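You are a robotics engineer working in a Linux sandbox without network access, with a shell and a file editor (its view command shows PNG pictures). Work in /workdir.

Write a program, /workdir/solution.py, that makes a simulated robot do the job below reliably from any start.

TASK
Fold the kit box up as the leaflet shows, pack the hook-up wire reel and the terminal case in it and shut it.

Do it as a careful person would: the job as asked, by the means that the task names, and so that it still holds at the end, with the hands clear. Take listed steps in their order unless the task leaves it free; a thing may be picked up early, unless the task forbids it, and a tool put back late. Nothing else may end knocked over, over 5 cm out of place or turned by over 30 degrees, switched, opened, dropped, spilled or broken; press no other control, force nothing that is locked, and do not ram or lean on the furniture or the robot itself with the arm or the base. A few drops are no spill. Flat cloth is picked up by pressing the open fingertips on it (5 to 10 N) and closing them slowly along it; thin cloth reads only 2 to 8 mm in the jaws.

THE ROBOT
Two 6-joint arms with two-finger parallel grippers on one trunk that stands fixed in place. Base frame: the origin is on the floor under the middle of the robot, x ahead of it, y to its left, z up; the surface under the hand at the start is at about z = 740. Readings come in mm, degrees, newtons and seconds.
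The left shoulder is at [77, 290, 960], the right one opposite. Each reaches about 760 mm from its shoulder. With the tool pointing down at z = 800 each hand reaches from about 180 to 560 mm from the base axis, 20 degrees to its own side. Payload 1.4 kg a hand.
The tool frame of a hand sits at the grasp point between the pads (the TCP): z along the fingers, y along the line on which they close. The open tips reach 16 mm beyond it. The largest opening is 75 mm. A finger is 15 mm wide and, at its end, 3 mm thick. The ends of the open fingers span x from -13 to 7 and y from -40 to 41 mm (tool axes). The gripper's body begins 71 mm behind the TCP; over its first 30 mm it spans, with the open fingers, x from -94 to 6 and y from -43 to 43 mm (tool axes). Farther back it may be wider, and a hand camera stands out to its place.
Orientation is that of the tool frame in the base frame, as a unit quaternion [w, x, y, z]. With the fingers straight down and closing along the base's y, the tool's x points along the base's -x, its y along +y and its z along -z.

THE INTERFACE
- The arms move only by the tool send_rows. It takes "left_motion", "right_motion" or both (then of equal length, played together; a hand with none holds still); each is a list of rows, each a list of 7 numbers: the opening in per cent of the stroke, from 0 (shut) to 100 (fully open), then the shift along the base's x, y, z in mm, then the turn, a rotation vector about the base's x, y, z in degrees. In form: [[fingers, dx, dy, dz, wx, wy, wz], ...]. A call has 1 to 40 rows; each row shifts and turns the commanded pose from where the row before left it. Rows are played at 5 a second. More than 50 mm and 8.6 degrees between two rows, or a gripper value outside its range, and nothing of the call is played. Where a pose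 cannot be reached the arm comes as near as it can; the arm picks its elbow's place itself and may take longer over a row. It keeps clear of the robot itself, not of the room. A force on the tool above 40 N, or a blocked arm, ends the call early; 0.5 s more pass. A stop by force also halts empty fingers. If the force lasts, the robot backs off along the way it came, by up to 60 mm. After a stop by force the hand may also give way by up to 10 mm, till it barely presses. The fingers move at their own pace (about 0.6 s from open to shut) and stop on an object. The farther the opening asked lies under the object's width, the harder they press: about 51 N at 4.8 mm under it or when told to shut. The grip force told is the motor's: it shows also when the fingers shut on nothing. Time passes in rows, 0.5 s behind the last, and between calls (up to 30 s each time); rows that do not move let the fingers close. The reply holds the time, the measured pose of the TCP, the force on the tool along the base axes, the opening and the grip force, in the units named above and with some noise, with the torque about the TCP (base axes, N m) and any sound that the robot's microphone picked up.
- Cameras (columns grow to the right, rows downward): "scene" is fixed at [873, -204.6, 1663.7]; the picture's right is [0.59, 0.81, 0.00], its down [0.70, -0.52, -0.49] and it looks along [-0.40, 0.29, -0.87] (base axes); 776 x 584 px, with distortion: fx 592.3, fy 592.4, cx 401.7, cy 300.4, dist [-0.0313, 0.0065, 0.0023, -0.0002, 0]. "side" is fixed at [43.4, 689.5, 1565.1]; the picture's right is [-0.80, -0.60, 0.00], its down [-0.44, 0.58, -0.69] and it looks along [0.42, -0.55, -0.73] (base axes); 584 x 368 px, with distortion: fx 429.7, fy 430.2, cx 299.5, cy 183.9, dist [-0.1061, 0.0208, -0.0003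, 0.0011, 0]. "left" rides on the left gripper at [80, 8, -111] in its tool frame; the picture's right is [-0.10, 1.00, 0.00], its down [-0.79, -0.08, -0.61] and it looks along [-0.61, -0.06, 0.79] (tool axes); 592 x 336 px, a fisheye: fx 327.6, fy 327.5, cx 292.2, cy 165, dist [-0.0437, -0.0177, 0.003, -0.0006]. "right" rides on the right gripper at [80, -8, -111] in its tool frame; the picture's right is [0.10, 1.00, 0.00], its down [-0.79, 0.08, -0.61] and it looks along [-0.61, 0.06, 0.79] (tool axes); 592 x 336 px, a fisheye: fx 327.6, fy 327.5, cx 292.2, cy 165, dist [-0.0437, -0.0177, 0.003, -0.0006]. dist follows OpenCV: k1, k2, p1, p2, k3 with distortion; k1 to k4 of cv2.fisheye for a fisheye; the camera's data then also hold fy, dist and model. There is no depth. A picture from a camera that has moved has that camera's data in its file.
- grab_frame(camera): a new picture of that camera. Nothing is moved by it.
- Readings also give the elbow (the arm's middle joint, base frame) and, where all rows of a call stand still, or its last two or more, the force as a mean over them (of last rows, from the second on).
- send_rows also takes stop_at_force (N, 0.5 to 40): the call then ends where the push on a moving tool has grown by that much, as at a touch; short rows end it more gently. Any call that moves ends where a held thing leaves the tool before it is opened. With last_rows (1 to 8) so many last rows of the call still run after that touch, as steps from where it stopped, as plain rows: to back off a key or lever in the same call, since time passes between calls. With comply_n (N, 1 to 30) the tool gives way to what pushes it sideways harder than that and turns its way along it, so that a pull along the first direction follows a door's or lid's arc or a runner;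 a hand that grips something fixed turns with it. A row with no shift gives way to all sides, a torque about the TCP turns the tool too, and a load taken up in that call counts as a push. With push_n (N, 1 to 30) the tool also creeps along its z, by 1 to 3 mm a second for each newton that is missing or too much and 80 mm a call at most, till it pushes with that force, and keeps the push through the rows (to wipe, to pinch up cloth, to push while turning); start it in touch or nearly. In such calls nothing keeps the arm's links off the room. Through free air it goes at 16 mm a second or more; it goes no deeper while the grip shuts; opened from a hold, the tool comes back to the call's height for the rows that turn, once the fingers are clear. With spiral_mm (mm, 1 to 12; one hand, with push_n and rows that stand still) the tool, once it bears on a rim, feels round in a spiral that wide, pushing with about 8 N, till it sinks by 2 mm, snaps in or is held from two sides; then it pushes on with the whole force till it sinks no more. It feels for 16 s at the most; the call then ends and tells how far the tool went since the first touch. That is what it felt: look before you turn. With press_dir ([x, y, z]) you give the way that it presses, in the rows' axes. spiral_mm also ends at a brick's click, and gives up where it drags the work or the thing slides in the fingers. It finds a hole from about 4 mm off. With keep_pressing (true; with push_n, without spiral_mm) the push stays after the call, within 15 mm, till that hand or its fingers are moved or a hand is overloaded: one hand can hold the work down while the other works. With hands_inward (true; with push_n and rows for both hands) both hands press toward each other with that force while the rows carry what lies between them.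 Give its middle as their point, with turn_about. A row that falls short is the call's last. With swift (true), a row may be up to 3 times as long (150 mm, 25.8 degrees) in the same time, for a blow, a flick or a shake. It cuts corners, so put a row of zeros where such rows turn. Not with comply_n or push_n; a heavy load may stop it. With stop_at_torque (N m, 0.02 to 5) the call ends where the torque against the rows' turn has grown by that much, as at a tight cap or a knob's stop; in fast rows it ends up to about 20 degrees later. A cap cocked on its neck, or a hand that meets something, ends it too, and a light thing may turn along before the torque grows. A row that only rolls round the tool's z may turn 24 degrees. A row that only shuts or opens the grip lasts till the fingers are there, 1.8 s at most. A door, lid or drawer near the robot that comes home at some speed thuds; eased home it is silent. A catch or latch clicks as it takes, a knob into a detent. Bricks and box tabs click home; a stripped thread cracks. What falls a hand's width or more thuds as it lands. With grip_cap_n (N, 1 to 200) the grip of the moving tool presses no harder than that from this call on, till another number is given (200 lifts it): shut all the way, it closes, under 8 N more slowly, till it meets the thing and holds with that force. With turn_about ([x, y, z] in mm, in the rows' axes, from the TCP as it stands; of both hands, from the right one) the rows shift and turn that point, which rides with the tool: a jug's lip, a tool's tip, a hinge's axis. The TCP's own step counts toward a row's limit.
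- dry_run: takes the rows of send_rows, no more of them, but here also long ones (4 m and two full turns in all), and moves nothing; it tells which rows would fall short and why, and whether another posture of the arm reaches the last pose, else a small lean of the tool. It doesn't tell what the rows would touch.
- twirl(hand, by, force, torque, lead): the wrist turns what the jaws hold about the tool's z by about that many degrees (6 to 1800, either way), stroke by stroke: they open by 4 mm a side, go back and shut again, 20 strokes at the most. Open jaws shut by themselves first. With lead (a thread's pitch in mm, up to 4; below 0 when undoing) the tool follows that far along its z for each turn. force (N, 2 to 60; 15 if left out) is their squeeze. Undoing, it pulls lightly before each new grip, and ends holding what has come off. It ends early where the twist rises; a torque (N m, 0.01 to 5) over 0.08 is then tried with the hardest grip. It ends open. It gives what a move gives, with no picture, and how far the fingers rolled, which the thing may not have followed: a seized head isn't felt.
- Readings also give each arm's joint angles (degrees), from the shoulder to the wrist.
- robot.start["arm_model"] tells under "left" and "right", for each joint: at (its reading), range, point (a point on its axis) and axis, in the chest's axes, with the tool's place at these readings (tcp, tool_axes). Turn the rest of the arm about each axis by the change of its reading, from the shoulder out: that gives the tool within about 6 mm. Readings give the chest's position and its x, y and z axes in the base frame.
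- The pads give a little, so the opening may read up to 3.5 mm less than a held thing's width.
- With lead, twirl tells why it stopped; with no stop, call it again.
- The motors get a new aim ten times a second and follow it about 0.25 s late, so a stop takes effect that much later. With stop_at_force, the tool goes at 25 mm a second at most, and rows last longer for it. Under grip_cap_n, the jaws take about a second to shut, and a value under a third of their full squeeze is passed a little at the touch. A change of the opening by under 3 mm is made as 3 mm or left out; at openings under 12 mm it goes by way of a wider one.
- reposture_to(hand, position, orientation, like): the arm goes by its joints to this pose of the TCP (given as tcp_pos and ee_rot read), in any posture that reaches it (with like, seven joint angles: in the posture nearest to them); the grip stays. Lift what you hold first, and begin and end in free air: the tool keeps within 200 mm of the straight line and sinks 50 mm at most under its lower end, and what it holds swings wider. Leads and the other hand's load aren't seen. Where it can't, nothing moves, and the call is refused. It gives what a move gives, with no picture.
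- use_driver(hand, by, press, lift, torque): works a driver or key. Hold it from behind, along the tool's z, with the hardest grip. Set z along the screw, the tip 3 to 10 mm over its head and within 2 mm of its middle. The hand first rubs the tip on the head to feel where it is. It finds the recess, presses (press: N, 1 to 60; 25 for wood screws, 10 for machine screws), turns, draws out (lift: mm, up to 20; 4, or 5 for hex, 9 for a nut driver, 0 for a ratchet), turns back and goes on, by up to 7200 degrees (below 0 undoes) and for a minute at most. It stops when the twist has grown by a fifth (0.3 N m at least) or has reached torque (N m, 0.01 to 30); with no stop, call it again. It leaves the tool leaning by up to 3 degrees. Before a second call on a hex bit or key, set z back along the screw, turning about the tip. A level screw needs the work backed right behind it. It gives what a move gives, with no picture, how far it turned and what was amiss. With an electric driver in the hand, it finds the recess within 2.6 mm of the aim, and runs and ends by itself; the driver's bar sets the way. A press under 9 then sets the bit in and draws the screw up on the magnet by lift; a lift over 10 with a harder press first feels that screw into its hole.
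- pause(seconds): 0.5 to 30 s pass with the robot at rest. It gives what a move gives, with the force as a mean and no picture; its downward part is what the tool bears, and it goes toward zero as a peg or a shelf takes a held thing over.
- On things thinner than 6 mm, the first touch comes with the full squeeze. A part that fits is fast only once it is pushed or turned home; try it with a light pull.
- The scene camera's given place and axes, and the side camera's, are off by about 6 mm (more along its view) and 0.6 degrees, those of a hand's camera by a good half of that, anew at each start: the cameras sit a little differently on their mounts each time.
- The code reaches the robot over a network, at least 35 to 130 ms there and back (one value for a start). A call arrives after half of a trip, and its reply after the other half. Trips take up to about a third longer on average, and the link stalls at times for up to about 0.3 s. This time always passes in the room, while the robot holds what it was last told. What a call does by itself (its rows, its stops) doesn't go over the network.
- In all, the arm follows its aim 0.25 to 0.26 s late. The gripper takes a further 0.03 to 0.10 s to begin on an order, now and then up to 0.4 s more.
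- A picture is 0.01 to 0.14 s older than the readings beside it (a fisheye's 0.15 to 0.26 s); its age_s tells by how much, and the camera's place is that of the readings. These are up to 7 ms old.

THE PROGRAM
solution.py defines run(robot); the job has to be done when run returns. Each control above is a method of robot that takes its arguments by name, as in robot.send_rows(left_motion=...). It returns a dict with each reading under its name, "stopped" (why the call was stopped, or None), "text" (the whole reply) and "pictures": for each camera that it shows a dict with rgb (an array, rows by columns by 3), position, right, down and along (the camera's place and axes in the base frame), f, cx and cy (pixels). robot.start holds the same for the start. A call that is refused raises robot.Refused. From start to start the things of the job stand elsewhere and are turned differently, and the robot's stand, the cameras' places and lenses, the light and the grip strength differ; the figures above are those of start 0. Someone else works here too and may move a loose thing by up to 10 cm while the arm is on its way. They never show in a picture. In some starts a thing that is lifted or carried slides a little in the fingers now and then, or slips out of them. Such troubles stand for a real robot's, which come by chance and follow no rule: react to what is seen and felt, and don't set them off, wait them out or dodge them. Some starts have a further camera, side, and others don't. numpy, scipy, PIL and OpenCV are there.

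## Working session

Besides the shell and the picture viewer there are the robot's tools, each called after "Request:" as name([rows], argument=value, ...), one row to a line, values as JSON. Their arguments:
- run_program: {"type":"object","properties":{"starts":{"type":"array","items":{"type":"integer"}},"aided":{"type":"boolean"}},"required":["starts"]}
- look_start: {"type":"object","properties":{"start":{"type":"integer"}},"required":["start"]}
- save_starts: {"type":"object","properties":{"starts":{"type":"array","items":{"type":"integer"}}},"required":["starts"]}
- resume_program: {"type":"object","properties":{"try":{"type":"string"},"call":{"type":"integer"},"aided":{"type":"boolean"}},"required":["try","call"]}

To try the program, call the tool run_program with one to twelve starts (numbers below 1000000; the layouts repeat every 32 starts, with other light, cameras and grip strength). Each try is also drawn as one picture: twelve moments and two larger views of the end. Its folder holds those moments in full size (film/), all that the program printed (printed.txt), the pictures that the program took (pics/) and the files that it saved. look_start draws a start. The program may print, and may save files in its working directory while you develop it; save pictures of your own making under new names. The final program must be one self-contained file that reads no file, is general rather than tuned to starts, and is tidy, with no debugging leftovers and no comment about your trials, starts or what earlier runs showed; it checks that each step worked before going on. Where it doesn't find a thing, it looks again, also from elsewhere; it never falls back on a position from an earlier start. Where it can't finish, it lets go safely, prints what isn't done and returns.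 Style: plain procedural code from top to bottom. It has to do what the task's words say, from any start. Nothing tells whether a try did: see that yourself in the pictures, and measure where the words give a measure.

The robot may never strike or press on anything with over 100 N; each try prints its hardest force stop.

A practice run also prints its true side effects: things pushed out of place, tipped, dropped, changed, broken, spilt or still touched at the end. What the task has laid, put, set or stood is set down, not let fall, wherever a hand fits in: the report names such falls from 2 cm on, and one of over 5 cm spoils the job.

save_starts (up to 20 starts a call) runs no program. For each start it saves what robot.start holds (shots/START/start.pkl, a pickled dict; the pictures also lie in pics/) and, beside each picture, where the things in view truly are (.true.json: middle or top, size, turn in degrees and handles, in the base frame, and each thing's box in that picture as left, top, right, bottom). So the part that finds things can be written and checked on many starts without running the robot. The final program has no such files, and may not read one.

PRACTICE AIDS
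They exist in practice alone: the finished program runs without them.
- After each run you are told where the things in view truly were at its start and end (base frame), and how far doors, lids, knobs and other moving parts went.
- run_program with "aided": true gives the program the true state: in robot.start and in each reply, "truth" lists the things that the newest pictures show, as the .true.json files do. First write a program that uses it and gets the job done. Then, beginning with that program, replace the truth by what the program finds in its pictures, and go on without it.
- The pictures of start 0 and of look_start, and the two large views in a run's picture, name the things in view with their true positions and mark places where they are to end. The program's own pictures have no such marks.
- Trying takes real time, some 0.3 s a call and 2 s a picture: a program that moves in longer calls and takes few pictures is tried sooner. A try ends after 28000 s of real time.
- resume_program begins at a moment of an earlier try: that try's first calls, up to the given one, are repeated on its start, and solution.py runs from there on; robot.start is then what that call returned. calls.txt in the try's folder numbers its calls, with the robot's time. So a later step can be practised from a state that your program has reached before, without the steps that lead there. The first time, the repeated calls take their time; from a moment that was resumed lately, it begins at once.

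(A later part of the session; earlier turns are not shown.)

```bash
cd /workdir; ls; wc core.py task.py; cat core.py
```

```text
__pycache__
an.py
blk.py
c1.py
cam.py
clear.py
core.py
crop.py
dev.py
exp.py
exp1.py
fake.py
fk.py
fl.py
it.py
kin.py
last.sh
lg.sh
lib.py
log.py
m.png
m1.py
m2.py
mont.py
o.sh
old
opt1.py
opt2.py
pics
poses.json
runs
scan.py
shots
shots.py
sm.py
sol_dev.py
sol_lid.py
solution.py
stands.pkl
stands.py
start0
stub.py
study.py
t1.py
t10.py
t11.py
t12.py
t13.py
t14.py
t15.py
t2.py
t3.py
t4.py
t5.py
t6.py
t7.py
t8.py
t9.py
task.py
td.py
v
v.png
vis.py
  663  4085 28309 core.py
  974  5796 41948 task.py
 1637  9881 70257 total
import re
from contextlib import suppress
from types import SimpleNamespace

import cv2
import numpy as np
from scipy.spatial.transform import Rotation

S = SimpleNamespace()
LEFT, RIGHT = 1, -1
NAME = {LEFT: "left", RIGHT: "right"}
TABLE = 740.0
RAD = np.pi / 180


class Setback(Exception):
    """A step has gone wrong; it may be tried again."""


class GiveUp(Exception):
    """The job can't be finished."""


# ---------------------------------------------------------------- geometry

def vec(*a):
    return np.array(a, float)


def unit(a):
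    return np.asarray(a, float) / np.linalg.norm(a)


def turn(degrees):
    return Rotation.from_rotvec(np.asarray(degrees, float) * RAD).as_matrix()


def turn_of(R):
    return Rotation.from_matrix(R).as_rotvec() / RAD


def rx(a):
    return turn([a, 0, 0])


def ry(a):
    return turn([0, a, 0])


def rz(a):
    return turn([0, 0, a])


def cos(a):
    return np.cos(a * RAD)


def sin(a):
    return np.sin(a * RAD)


DOWN = np.diag([-1.0, 1.0, -1.0])
TIP = vec(0, 0, 16)
APEX = vec(5.3, 39.4, 16)

# ---------------------------------------------------------------- the blank


def mirrored(outline):
    return [(u, -v) for u, v in outline[::-1]]


def whole(half):
    return half + mirrored(half)


SIDE = [(63.3, 81.5), (63.3, 129.4), (-63.3, 129.4), (-63.3, 81.5)]
FRONT_EAR = [(-63.3, 127.4), (-103, 127.4), (-122.3, 117.4), (-122.3, 84.2), (-63.3, 84.2)]
BACK_EAR = [(63.3, 84.2), (118.8, 84.2), (118.8, 117), (99, 127.4), (63.3, 127.4)]
WING = [(231, 77), (216.3, 116.9), (166, 116.9), (143, 105.2), (127.6, 92.7), (120.2, 77)]
INNER = [(-121.5, 78), (-166, 75.4), (-166, 62), (-169, 61), (-169, 29), (-166, 28)]
SLOT = [(-62.2, 26.2), (-62.2, 62.8), (-57.6, 62.8), (-57.6, 26.2)]
# panel: parent, point on the crease, axis of the crease, outline, numbers of the edges that show
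PANELS = {
    "base": (None, (0, 0), (1, 0), whole([(66.6, 81.5), (-66.6, 81.5)]), []),
    "left side": ("base", (0, 81.5), (1, 0), SIDE, [1]),
    "right side": ("base", (0, -81.5), (-1, 0), mirrored(SIDE), [1]),
    "left front ear": ("left side", (-63.3, 0), (0, 1), FRONT_EAR, [0, 1, 2, 3]),
    "right front ear": ("right side", (-63.3, 0), (0, 1), mirrored(FRONT_EAR), [0, 1, 2, 3]),
    "left back ear": ("left side", (63.3, 0), (0, -1), BACK_EAR, [0, 1, 2, 3]),
    "right back ear": ("right side", (63.3, 0), (0, -1), mirrored(BACK_EAR), [0, 1, 2, 3]),
    "front wall": ("base", (-66.6, 0), (0, 1), whole([(-66.6, 82), (-114.6, 82)]), [0, 2]),
    "wall top": ("front wall", (-114.6, 0), (0, 1), whole([(-114.6, 78), (-121.5, 78)]), [0, 2]),
    "inner wall": ("wall top", (-121.5, 0), (0, 1), whole(INNER), [0, 1, 3, 5, 7, 9, 10]),
    "back wall": ("base", (66.6, 0), (0, -1), whole([(114.5, 81), (66.6, 81)]), [0, 2]),
    "lid": ("back wall", (114.5, 0), (0, -1), whole([(237.6, 77), (114.5, 77)]), [0, 1, 2, 3]),
    "left lid wing": ("lid", (0, 77), (1, 0), WING, [0, 1, 2, 3, 4]),
    "right lid wing": ("lid", (0, -77), (-1, 0), mirrored(WING), [0, 1, 2, 3, 4]),
    "lid flap": ("lid", (237.6, 0), (0, -1), whole([(277.5, 61), (237.6, 72)]), [0, 2, 3]),
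}
PARTS = list(PANELS)


def edge_samples():
    """Points along the edges that show: panel, u, v and the edge's direction."""
    rows = []
    for k, (_, _, _, outline, cut) in enumerate(PANELS.values()):
        edges = [(outline[i], outline[(i + 1) % len(outline)]) for i in cut]
        if k == 0:
            edges = [(s[i], s[(i + 1) % 4]) for s in (SLOT, mirrored(SLOT)) for i in range(4)]
        for a, b in edges:
            a, d = vec(*a), vec(*b) - a
            length = np.linalg.norm(d)
            n = max(1, int((length - 2) / 4))
            rows += [[k, *(a + unit(d) * (1 + (length - 2) * (i + 0.5) / n)), *unit(d)] for i in range(n)]
    return np.array(rows)


def half_planes(outline):
    p = cv2.convexHull(np.float32(outline))[:, 0]
    d = np.roll(p, -1, 0) - p
    n = np.c_[d[:, 1], -d[:, 0]] / np.linalg.norm(d, axis=1)[:, None]
    return np.c_[n, (n * p).sum(1)]


def creases_above(part):
    return [] if part == "base" else [part] + creases_above(PANELS[part][0])


SAMPLES = edge_samples()
OWNER = SAMPLES[:, 0].astype(int)
HULLS = [half_planes(p[3]) for p in PANELS.values()]
CARRIES = np.array([[a in creases_above(b) for a in PARTS] for b in PARTS])
WINGS = [PARTS.index(side + " lid wing") for side in NAME.values()]
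CREASE_AT = np.array([[*p[1], 0.0] for p in PANELS.values()])
CREASE_AXIS = np.array([[*p[2], 0.0] for p in PANELS.values()])


def panel_frames(angles):
    """Rotation and origin of every panel in the box's frame."""
    folds = turn(CREASE_AXIS * angles[:, None])
    Rs, ts = [np.eye(3)], [vec(0, 0, 1.5)]
    for k in range(1, len(PARTS)):
        up = PARTS.index(PANELS[PARTS[k]][0])
        ts.append(ts[up] + Rs[up] @ (CREASE_AT[k] - folds[k] @ CREASE_AT[k]))
        Rs.append(Rs[up] @ folds[k])
    return np.array(Rs), np.array(ts)


# ---------------------------------------------------------------- what is believed
# One Kalman state: for each arm its joint offsets, its stand's shift and its camera's
# mount; then the box's place and turn; then the angle of every crease.

ARM = {LEFT: 0, RIGHT: 15}
BOX = slice(30, 33)
FOLD = slice(33, 33 + len(PARTS))
ARM_SPREAD = [0.7, 0.7, 0.7, 3, 3, 3, 8, 8, 8, 2.5, 2.5, 2.5, 0.35, 0.35, 0.35]


def fold(part):
    return S.x[FOLD][PARTS.index(part)]


def believe(index, value, spread):
    S.x[index] = value
    S.P[index, :] = S.P[:, index] = 0
    S.P[index, index] = spread ** 2


def expect(part, angle, spread):
    believe(FOLD.start + PARTS.index(part), angle, spread)


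def doubt_box(mm, degrees):
    S.P[BOX, BOX] += np.diag([mm, mm, degrees]) ** 2


def box_frame(x=None):
    cx, cy, yaw = (S.x if x is None else x)[BOX]
    return vec(cx, cy, TABLE), rz(yaw)


# ---------------------------------------------------------------- the arms

JOINTS = [0, 1, 3, 4, 5, 6]
STIFFNESS = vec(70, 70, 70, 10, 11, 10) * RAD
FLEX = vec(0.15, 0.05, 0.02, 0.75, 0, 0)
FRICTION = vec(0.25, 0.85, 0.5, 0.42, 0.41, 0.45)
BACKLASH = vec(0.17, 0, 0, 0, 0, 0)


def joint_frames(h, q):
    """TCP, tool axes, and each joint's point and axis, for joint angles in degrees."""
    arm = S.arm[h]
    R, t, points, axes = np.eye(3), np.zeros(3), [], []
    for point, axis, Q in zip(arm.points, arm.axes, turn(arm.axes * (q - arm.at)[:, None])):
        points.append(R @ point + t)
        axes.append(R @ axis)
        t, R = t + R @ (point - Q @ point), R @ Q
    return R @ arm.tcp + t, R @ arm.tool, np.array(points), np.array(axes)


def forward(h, q):
    """Pose of the point between the fingertips, and its Jacobian (mm and degrees by degrees)."""
    p, R, points, axes = joint_frames(h, q)
    p = p + R @ TIP
    return p, R, np.vstack([np.cross(axes, p - points).T * RAD, axes.T])


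def inverse(h, p, R, q):
    """Joint angles near q for a pose of the fingertips, and how far they miss it."""
    scale = vec(1, 1, 1, 5, 5, 5)
    for _ in range(30):
        p0, R0, J = forward(h, q)
        miss = np.r_[p - p0, turn_of(R @ R0.T)] * scale
        if np.abs(miss).max() < 0.005:
            break
        J = J * scale[:, None]
        step = np.linalg.solve(J.T @ J + 0.002 * np.eye(6), J.T @ miss)
        q = q + step * min(1, 20 / np.abs(step).max())
    return q, np.linalg.norm(miss)


def read_pose(h):
    w, x, y, z = S.reply[NAME[h] + "_ee_rot"]
    R = Rotation.from_quat([x, y, z, w]).as_matrix()
    return vec(*S.reply[NAME[h] + "_tcp_pos"]) + R @ TIP, R


def read_joints(h):
    return inverse(h, *read_pose(h), vec(*S.reply[NAME[h] + "_joint angles"])[JOINTS])[0]


def true_pose(h, q, x=None):
    """Where the fingertips really are when the motors read q."""
    x = (S.x if x is None else x)[ARM[h]:]
    p, R, _ = forward(h, q + x[:6] - S.arm[h].slack)
    return p + x[6:9], R


def width_of(h):
    return S.reply[NAME[h] + "_gripper_width"]


def take_readings(h):
    """Makes the measured pose the wanted one, as the robot does after a stop."""
    arm = S.arm[h]
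    arm.q, arm.sent = read_joints(h), read_pose(h)
    arm.wrench, arm.slack = np.zeros(6), np.zeros(6)


def set_up(robot):
    S.robot, S.reply, S.arm, S.tint = robot, robot.start, {}, {}
    S.clicks, S.aloft, S.again, S.unsure, S.item = 0, 0, 0, None, {}
    S.x = np.zeros(FOLD.stop)
    S.P = np.diag(np.r_[ARM_SPREAD, ARM_SPREAD, 10, 10, 3, np.full(len(PARTS), 0.01)] ** 2)
    chest = vec(*robot.start["chest position"])
    for h, name in NAME.items():
        model = robot.start["arm_model"][name]
        axes = np.array(model["axis"])[JOINTS]
        S.arm[h] = SimpleNamespace(
            at=vec(*model["at"])[JOINTS], range=np.array(model["range"])[JOINTS],
            points=np.array(model["point"])[JOINTS] + chest, axes=axes / np.linalg.norm(axes, axis=1)[:, None],
            tcp=vec(*model["tcp"]) + chest, tool=Rotation.from_matrix(np.array(model["tool_axes"]).T).as_matrix(),
            width=min(75.0, width_of(h)), heading=np.zeros(6), looked_from=np.zeros(6), adrift=False)
        take_readings(h)


def way(point, R, width, force=(0, 0, 0), finger=0, torque=(0, 0, 0), side=LEFT, frame=None):
    """A waypoint, given in the box's frame and mirrored for side=RIGHT.

    point is the middle between the fingertips, or the tip of finger +1 or -1; force acts there."""
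    origin, B = frame or box_frame()
    M = np.diag([1.0, side, 1.0])
    lever = R @ vec(0, finger * width / 2, 0)
    torque = np.cross(lever / 1000, force) + torque
    return (origin + B @ M @ (point - lever), B @ M @ R @ M, width,
            np.r_[B @ M @ force, side * B @ M @ torque])


ROOM = (np.zeros(3), np.eye(3))


def here(h):
    arm = S.arm[h]
    return (*true_pose(h, arm.q), arm.width, arm.wrench)


def rows_to(h, p, R, width, wrench):
    """Rows that aim the soft joints past a pose by their friction and by the load they are to bear."""
    arm, x = S.arm[h], S.x[ARM[h]:]
    before = arm.q + x[:6] - arm.slack
    q, miss = inverse(h, p - x[6:9], R, before)
    if miss > 2 or np.any(q - x[:6] < arm.range[:, 0] - 3) or np.any(q - x[:6] > arm.range[:, 1] + 3):
        raise Setback(f"the {NAME[h]} hand can't reach {p.round()}")
    J = forward(h, q)[2]
    torque = J[:3].T @ wrench[:3] / RAD / 1000 + J[3:].T @ wrench[3:]
    arm.heading = np.clip(arm.heading + (q - before) / 0.1, -1, 1)
    arm.slack = FLEX * torque + BACKLASH * np.tanh((torque + 0.3 * arm.heading) / 0.1)
    arm.q, arm.width, arm.wrench = q - x[:6] + arm.slack, width, wrench
    p, R, _ = forward(h, arm.q + FRICTION * arm.heading + torque / STIFFNESS)
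    shift = p - R @ TIP - (arm.sent[0] - arm.sent[1] @ TIP)
    row = np.r_[width / 0.75, shift, turn_of(R @ arm.sent[1].T)]
    arm.sent = p, R
    return row


def swivel(h, R):
    """The turn that takes a hand to an orientation: the long way round where the wrist would else wind up."""
    q, w = S.arm[h].q, turn_of(R @ here(h)[1].T)
    return w - 360 * unit(w) if abs(q[5] + w @ joint_frames(h, q)[3][5]) > 180 else w


def plan_rows(paths, speed, spin, ramp):
    """The rows of each hand, and for each row the number of the waypoint it heads for."""
    rows, legs_of = {h: [] for h in paths}, []
    for leg, goals in enumerate(zip(*paths.values())):
        legs = {h: (here(h), goal, swivel(h, goal[1])) for h, goal in zip(paths, goals)}
        n = max(int(np.ceil(max(np.linalg.norm(b[0] - a[0]) / speed, np.linalg.norm(w) / spin,
                                np.linalg.norm(b[3][:3] - a[3][:3]) / ramp, 1e-3))) for a, b, w in legs.values())
        for t in np.arange(1, n + 1) / n:
            step = {h: rows_to(h, a[0] + (b[0] - a[0]) * t, turn(w * t) @ a[1],
                               a[2] + (b[2] - a[2]) * t, a[3] + (b[3] - a[3]) * t) for h, (a, b, w) in legs.items()}
            parts = 1 + int(max(max(np.linalg.norm(r[1:4]) / 48, np.linalg.norm(r[4:]) / 8.3) for r in step.values()))
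            legs_of += [leg] * parts
            for h, r in step.items():
                rows[h] += [[float(np.clip(r[0], 0, 100)), *(r[1:] / parts).tolist()]] * parts
    return rows, legs_of


def move(paths, speed=25, spin=6, ramp=4, rest=0, carrying=False, **options):
    """Moves one hand or both along waypoints; speed, spin and ramp are mm, degrees and N a row."""
    before = {h: dict(vars(S.arm[h])) for h in paths}
    try:
        rows, legs_of = plan_rows(paths, speed, spin, ramp)
    except Setback:
        for h in paths:
            vars(S.arm[h]).update(before[h])
        raise
    for h in paths:
        rows[h] += [rows[h][-1][:1] + [0.0] * 6] * rest
    for first in range(0, len(legs_of) + rest, 40):
        S.reply = S.robot.send_rows(**{NAME[h] + "_motion": r[first:first + 40] for h, r in rows.items()}, **options)
        S.clicks += "".join(re.findall("heard:.*", S.reply["text"])).count("click")
        trouble = S.reply["stopped"] or ("a pose is out of reach" if "out of reach" in S.reply["text"] else None)
        if trouble:
            for h in NAME:
                take_readings(h)
                S.arm[h].adrift = True
            for h in paths:
                S.arm[h].width = rows[h][first][0] * 0.75
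            row = re.search(r"stopped in row (\d+)", S.reply["text"])
            if carrying or "left the tool" not in trouble or not row:
                raise Setback(trouble)
            leg = legs_of[min(first + int(row[1]), len(legs_of)) - 1]
            return move({h: path[leg:] for h, path in paths.items()}, speed, spin, ramp, rest, **options)


def resync(h):
    """After a stop, in free air, makes the robot's commanded pose agree with ours again."""
    if S.arm[h].adrift:
        p, R = S.arm[h].sent
        with suppress(S.robot.Refused):
            S.reply = S.robot.reposture_to(hand=NAME[h], position=(p - R @ TIP).tolist(), like=S.reply[NAME[h] + "_joint angles"],
                                           orientation=np.roll(Rotation.from_matrix(R).as_quat(), 1).tolist())
            S.arm[h].adrift = False


def lag(h):
    """How far the fingertips are from where they are wanted, in the box's frame."""
    return box_frame()[1].T @ (true_pose(h, read_joints(h))[0] - here(h)[0])


# ---------------------------------------------------------------- seeing

def lens(cam, X):
    x, y, z = X[..., 0], X[..., 1], X[..., 2]
    k = cam["dist"]
    if cam["model"] == "fisheye":
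        r = np.hypot(x, y) + 1e-9
        th = np.minimum(np.arctan2(r, z), 1.4)
        d = th * np.polyval([k[3], k[2], k[1], k[0], 1], th * th) / r
        a, b = x * d, y * d
    else:
        x, y = x / z, y / z
        r2 = x * x + y * y
        s = np.polyval([k[4], k[1], k[0], 1], r2)
        a = x * s + 2 * k[2] * x * y + k[3] * (r2 + 2 * x * x)
        b = y * s + k[2] * (r2 + 2 * y * y) + 2 * k[3] * x * y
    return np.stack([cam["f"] * a + cam["cx"], cam["fy"] * b + cam["cy"]], -1)


def picture(source):
    """A new picture of a hand's camera or of a fixed one, white-balanced on the blue table."""
    name = NAME.get(source, source)
    cam = dict(S.robot.grab_frame(camera=name)["pictures"][name], hand=source if source in NAME else None)
    cam["eye"] = vec(*cam["position"])
    cam["axes"] = Rotation.from_matrix(np.array([cam["right"], cam["down"], cam["along"]]).T).as_matrix()
    cam["soft"] = cv2.GaussianBlur(cam["rgb"].astype(np.float32), (0, 0), 0.7)
    if cam["hand"]:
        p, R = read_pose(source)
        cam.update(q=read_joints(source), mount=(R.T @ (cam["eye"] - p), R.T @ cam["axes"]), width=width_of(source))
    if name not in S.tint:
        colours = seen_at(cam, cam["soft"], grid((260, 700, 10), (-400, 400, 10), (TABLE, TABLE, 1))[None])[0]
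        colours = colours[(colours.max(1) > 70) & (colours.max(1) < 250)]
        warm = colours[:, 0] / colours[:, 2]
        table = np.median(colours[warm <= np.percentile(warm, 35)], 0)
        S.tint[name] = np.float32(vec(0.8, 1, 1.11) * table[1] / table)
    cam["soft"] *= S.tint[name]
    cam.update(colour_maps(cam["soft"]))
    return cam


def colour_maps(rgb):
    """Where a picture shows the table, the card, something white and something red."""
    red, green, blue = np.moveaxis(rgb, -1, 0)
    warm = (red - blue) / (red + blue + 10)
    table = (warm < -0.08) & (green > 1.12 * red) & (green > 40)
    level = np.median(green[table]) if table.any() else 130
    maps = dict(table=table, card=(warm > 0.13) & (warm < 0.5) & (green > blue) & (green > 0.66 * red) & (red > 45),
                white=(warm > -0.08) & (warm < 0.13) & (green > 0.75 * level), red=(red > 1.55 * green) & (red > 60))
    return {name: cv2.GaussianBlur(np.float32(m), (0, 0), 1) for name, m in maps.items()}


def grid(*ranges):
    return np.stack(np.meshgrid(*[np.arange(a, b + step / 2, step) for a, b, step in ranges]), -1).reshape(-1, len(ranges))


def seen_at(cam, image, points):
    """What an image holds at rows of points in the room; zero out of view."""
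    eye, axes = camera_in_room(cam, S.x)
    rays = (points - eye) @ axes
    px = np.float32(lens(cam, rays))
    px[rays[..., 2] < 0.45 * np.linalg.norm(rays, axis=-1)] = -9
    return cv2.remap(image, px, None, cv2.INTER_LINEAR)


def placed(points, poses):
    """Points of a thing on the table, for each of its poses (x, y, turn)."""
    c, s, (u, v, z) = cos(poses[:, 2:]), sin(poses[:, 2:]), points.T
    return np.dstack([poses[:, :1] + c * u - s * v, poses[:, 1:2] + s * u + c * v, TABLE + z + 0 * c])


def search(cam, marks, middle, span, step):
    """The pose in which a thing's marks (points, colour, weight) best suit a picture, and its score."""
    span, step = vec(*span), vec(*step)
    for _ in range(3):
        poses = middle + grid(*zip(-span, span, step))
        score = np.concatenate([sum(weight * seen_at(cam, cam[colour], placed(points, some)).mean(1) for points, colour, weight in marks)
                                for some in np.array_split(poses, len(poses) // 5000 + 1)])
        middle, span, step = poses[score.argmax()], step * (span > 0), step / 3
    return middle, score.max()


def mount_of(cam, x):
    x = x[ARM[cam["hand"]]:]
    return cam["mount"][0] + x[9:12], turn(x[12:15]) @ cam["mount"][1]


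def camera_in_room(cam, x):
    if not cam["hand"]:
        return cam["eye"], cam["axes"]
    p, R = true_pose(cam["hand"], cam["q"], x)
    eye, axes = mount_of(cam, x)
    return p + R @ eye, R @ axes


def camera_in_box(cam, x):
    (origin, B), (eye, axes) = box_frame(x), camera_in_room(cam, x)
    return B.T @ (eye - origin), B.T @ axes


def find_fingertips(cam):
    """Fixes a hand camera's mount by the two open fingertips, seen against the card."""
    def predict(x):
        eye, axes = mount_of(cam, x)
        return lens(cam, (np.array([APEX * [1, -1, 1], APEX]) - TIP - eye) @ axes).ravel()

    seen = []
    for px in predict(S.x).reshape(2, 2):
        x0, y0 = np.int32(px) - [35, 28]
        light = cv2.resize(cam["soft"][y0:y0 + 70, x0:x0 + 70].max(2), None, fx=4, fy=4)
        dark, bright = np.percentile(light[180:], 8), np.median(light[:100])
        _, labels, stats, _ = cv2.connectedComponentsWithStats(np.uint8(light < (dark + bright) / 2))
        if bright < 1.7 * dark or len(stats) < 2:
            return False
        ys, xs = np.nonzero(labels == 1 + np.argmax(stats[1:, 4]))
        top = ys < ys.min() + 12
        seen += [x0 + xs[top].mean() / 4 - 0.375, y0 + ys[top].mean() / 4 - 0.375]
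    miss = seen - predict(S.x)
    H = np.array([predict(S.x + 0.1 * e) - predict(S.x) for e in np.eye(len(S.x))]).T / 0.1
    spread = H @ S.P @ H.T + 0.8 ** 2 * np.eye(4)
    if miss @ np.linalg.solve(spread, miss) > 25:
        return False
    gain = S.P @ H.T @ np.linalg.inv(spread)
    S.x, S.P = S.x + gain @ miss, S.P - gain @ H @ S.P
    return True


def covered(Rs, ts, eye, P, own):
    """Which points have another panel in front of them, and which have one behind them."""
    front, behind = np.zeros(len(P), bool), np.zeros(len(P), bool)
    for k, hull in enumerate(HULLS):
        e = Rs[k].T @ (eye - ts[k])
        D = (P - ts[k]) @ Rs[k] - e
        t = (np.sign(e[2]) * 1.5 - e[2]) / np.where(abs(D[:, 2]) < 1e-6, 1e-6, D[:, 2])
        hit = (((e[:2] + D[:, :2] * t[:, None]) @ hull[:, :2].T - hull[:, 2]).max(1) < 0.5) & (own != k) & (t > 0)
        front |= hit & (t < 0.99)
        behind |= hit & (t > 1.01)
    return front, behind


def edges_in_view(cam, eye, axes, angles):
    """The edge samples that a camera should show, with their pixels and outward normals."""
    Rs, ts = panel_frames(angles)
    R = Rs[OWNER]
    face = np.sign(((eye - ts[OWNER]) * R[:, :, 2]).sum(1))
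    local = np.c_[SAMPLES[:, 1:3], 1.5 * face]
    P = np.einsum("nij,nj->ni", R, local) + ts[OWNER]
    along = np.einsum("nij,nj->ni", R[:, :, :2], SAMPLES[:, 3:5])
    px = lens(cam, (P - eye) @ axes)
    d = lens(cam, (P + along - eye) @ axes) - px
    out = lens(cam, (P + np.cross(along, R[:, :, 2]) - eye) @ axes) - px
    normal = np.c_[d[:, 1], -d[:, 0]] / (np.linalg.norm(d, axis=1)[:, None] + 1e-9)
    normal *= np.sign((normal * out).sum(1))[:, None]
    sight = (eye - P) / np.linalg.norm(eye - P, axis=1)[:, None]
    front, behind = covered(Rs, ts, eye, P, OWNER)
    ok = ~front & np.all((px > 3) & (px < vec(*cam["rgb"].shape[1::-1]) - 4), axis=1)
    ok &= (abs((sight * R[:, :, 2]).sum(1)) > 0.15) & (((P - eye) @ axes)[:, 2] > 20)
    ok &= (OWNER != PARTS.index("lid")) | (angles[PARTS.index("lid flap")] > 45) & (face < 0)
    ok &= ~(behind & np.isin(OWNER, WINGS))
    return SimpleNamespace(owner=OWNER[ok], local=local[ok], px=px[ok], normal=normal[ok], on_card=behind[ok])


def seek_edges(cam, view, reach):
    """Searches along each normal for the card's edge; gives where it is and whether it was found."""
    steps = np.arange(-reach - 5, reach + 6)
    X = np.float32(view.px[:, None] + view.normal[:, None] * steps[None, :, None])
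    across = np.float32(view.normal[:, ::-1] * [1, -1])[:, None]
    red, green, blue = np.moveaxis(sum(
        cv2.remap(cam["soft"], X + across * j, None, cv2.INTER_LINEAR, borderMode=cv2.BORDER_REPLICATE)
        for j in (-1, 0, 1)) / 3, 2, 0)
    warm = (red - blue) / (red + blue + 10)
    card = (warm > 0.11) & (warm < 0.5) & (green > blue) & (green > 0.66 * red) & (red > 30)
    finger = (warm < 0.11) & (warm > -0.07) & (red + green + blue < 200)
    tone = red - 0.4 * blue

    def at(A, j):
        return A[:, 5 + j:len(steps) - 5 + j]

    drop = (at(tone, -1) - at(tone, 1)) / (at(tone, -3) + 15)
    drop = np.where(view.on_card[:, None], np.maximum(drop, -0.7 * drop), drop)
    shaded = (at(green, -3) < 0.7 * at(green, 3)) & ~at(card, 3)
    drop = np.where(shaded, (at(green, 1) - at(green, -1)) / at(green + 15, 3), drop)
    drop = drop * (at(card, -3) & ~(at(finger, 3) & at(finger, 5)))
    best = np.argmax(drop * np.exp(-0.5 * (steps[5:-5] / (0.9 * reach)) ** 2), 1)
    i, j = np.arange(len(best)), np.clip(best, 1, 2 * reach - 1)
    a, b, c = drop[i, j - 1], drop[i, j], drop[i, j + 1]
    offset = j - reach + np.clip(0.5 * (a - c) / np.minimum(a - 2 * b + c, -1e-6), -1, 1)
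    return view.px + view.normal * offset[:, None], (b > 0.12) & (best == j)


def fit_box(cam, reaches, wobble, pose):
    """Fits the box's edges in a picture, starting from a pose. Gives the new state, its covariance and the edges that match."""
    n = len(S.x)
    prior = np.zeros((n + 6, n + 6))
    prior[:n, :n] = S.P
    prior[n:, n:] = np.diag(np.repeat([0.4, 0.08] if cam["hand"] else [6, 0.6], 3) * wobble) ** 2
    weight0, x0 = np.linalg.inv(prior), np.r_[S.x, np.zeros(6)]

    def camera(x):
        eye, axes = camera_in_box(cam, x)
        return eye + x[n:n + 3], turn(x[n + 3:]) @ axes

    x, moves = x0.copy(), np.zeros((6, n + 6))
    x[BOX] = pose
    eye, axes = camera(x)
    for i in [*range(FOLD.start), *range(n, n + 6)]:
        e, a = camera(x + 0.01 * np.eye(n + 6)[i])
        moves[:, i] = np.r_[e - eye, turn_of(a @ axes.T)] / 0.01
    cam["fitted"] = eye, axes
    for reach in reaches:
        view = edges_in_view(cam, *camera(x), x[FOLD])
        if len(view.px) < 10:
            return S.x, S.P, view.owner[:0], view.owner
        seen, found = seek_edges(cam, view, reach)
        for _ in range(4):
            (eye, axes), (Rs, ts) = camera(x), panel_frames(x[FOLD])
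            P = np.einsum("nij,nj->ni", Rs[view.owner], view.local) + ts[view.owner]
            px = lens(cam, (P - eye) @ axes)
            miss = ((seen - px) * view.normal).sum(1)
            G = np.stack([((lens(cam, (P + 0.1 * e - eye) @ axes) - px) * view.normal).sum(1) for e in np.eye(3)], 1) / 0.1
            H = -np.c_[G, np.cross(P - eye, G) * RAD] @ moves
            pivots, hinges = np.einsum("kij,kj->ki", Rs, CREASE_AT) + ts, np.einsum("kij,kj->ki", Rs, CREASE_AXIS)
            H[:, FOLD] = (np.cross(P[:, None] - pivots, G[:, None]) * hinges).sum(2) * CARRIES[view.owner] * RAD
            w = found / (1 + (miss / (reach / 4)) ** 2) / (0.4 * reach) ** 2
            weight = weight0 + H.T @ (H * w[:, None])
            x = x + np.linalg.solve(weight, H.T @ (w * miss) + weight0 @ (x0 - x))
    cam["fitted"] = camera(x)
    return x[:n], np.linalg.inv(weight)[:n, :n], view.owner[found & (abs(miss) < 1.5)], view.owner


NEAR, WIDE = (12, 8, 5, 3, 3), (30, 20, 12, 8, 5, 3, 3)
SPAN = (112, 112, 30)
FACES = np.array([[k, *p, 0] for k, hull in enumerate(HULLS) for p in grid((-160, 272, 18), (-117, 117, 18))
                  if (hull[:, :2] @ p - hull[:, 2]).max() < -2])


def box_marks():
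    (Rs, ts), owner = panel_frames(S.x[FOLD]), FACES[:, 0].astype(int)
    points = np.einsum("nij,nj->ni", Rs[owner], FACES[:, 1:]) + ts[owner]
    return [(points, "card", 1), (points, "table", -1)]


def share_off_box(cam):
    """How much of the believed box lies over bare table in a picture."""
    points = placed(box_marks()[0][0], S.x[None, BOX])
    card, table = (seen_at(cam, cam[colour], points).sum() for colour in ("card", "table"))
    return table / (card + table + 1)


def outline_score(cam, x):
    """The pixels of card, less those of bare table, that the box in a state would cover in a picture."""
    (eye, axes), mask = cam["fitted"], np.zeros(cam["card"].shape, np.uint8)
    for R, origin, panel in zip(*panel_frames(x[FOLD]), PANELS.values()):
        cv2.fillPoly(mask, [np.int32(lens(cam, (panel[3] @ R[:, :2].T + origin - eye) @ axes))], 1)
    return (cam["card"] - cam["table"])[mask > 0].sum()


def reconsider(cam, names, shapes):
    """Tries some creases at several sets of angles, and keeps the shape and place that best suit a picture."""
    fits, middle = [], S.x[BOX].copy()
    for shape in shapes:
        for name, angle in zip(names, np.atleast_1d(shape)):
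            expect(name, angle, 10)
        for pose in (middle, search(cam, box_marks(), middle, SPAN, (14, 14, 6))[0]):
            S.x[BOX] = pose
            x, _, matched, expected = fit_box(cam, WIDE, 1, pose)
            fits.append((len(matched) - 0.2 * len(expected) + outline_score(cam, x) / 100, x))
    best = max(fits, key=lambda fit: fit[0])[1]
    S.x[BOX] = best[BOX]
    for name in names:
        expect(name, best[FOLD][PARTS.index(name)], 5)


def look(h, reaches=NEAR, unsure=None, least=0.12):
    """Takes a picture with a hand's camera and corrects the state by it; seeks the box if it isn't where believed."""
    cam, arm, first = picture(h), S.arm[h], ARM[h]
    drift = np.minimum(abs(cam["q"] - arm.looked_from), 40) * vec(0.001, 0.001, 0.001, 0.004, 0.004, 0.004)
    S.P[first:first + 6, first:first + 6] += np.diag(drift ** 2)
    arm.looked_from, wobble = cam["q"], 1 + np.linalg.norm(arm.wrench[:3]) / 4
    if unsure:
        reconsider(cam, *unsure)
    fit = fit_box(cam, reaches, wobble, S.x[BOX])
    if share_off_box(cam) > 0.08 or len(fit[2]) < 0.22 * len(fit[3]):
        pose, sure = search(cam, box_marks(), S.x[BOX], SPAN, (14, 14, 6))[0], S.P.copy()
        doubt_box(np.linalg.norm((pose - S.x[BOX])[:2]), abs(pose[2] - S.x[BOX][2]))
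        fit = max(fit, *(fit_box(cam, WIDE, wobble, start) for start in (pose, S.x[BOX])), key=lambda found: len(found[2]))
        S.P = sure
    if len(fit[2]) < least * len(fit[3]) + 5:
        raise Setback("the box doesn't look as it should")
    S.x, S.P, cam["matched"], cam["expected"] = fit
    return cam
```

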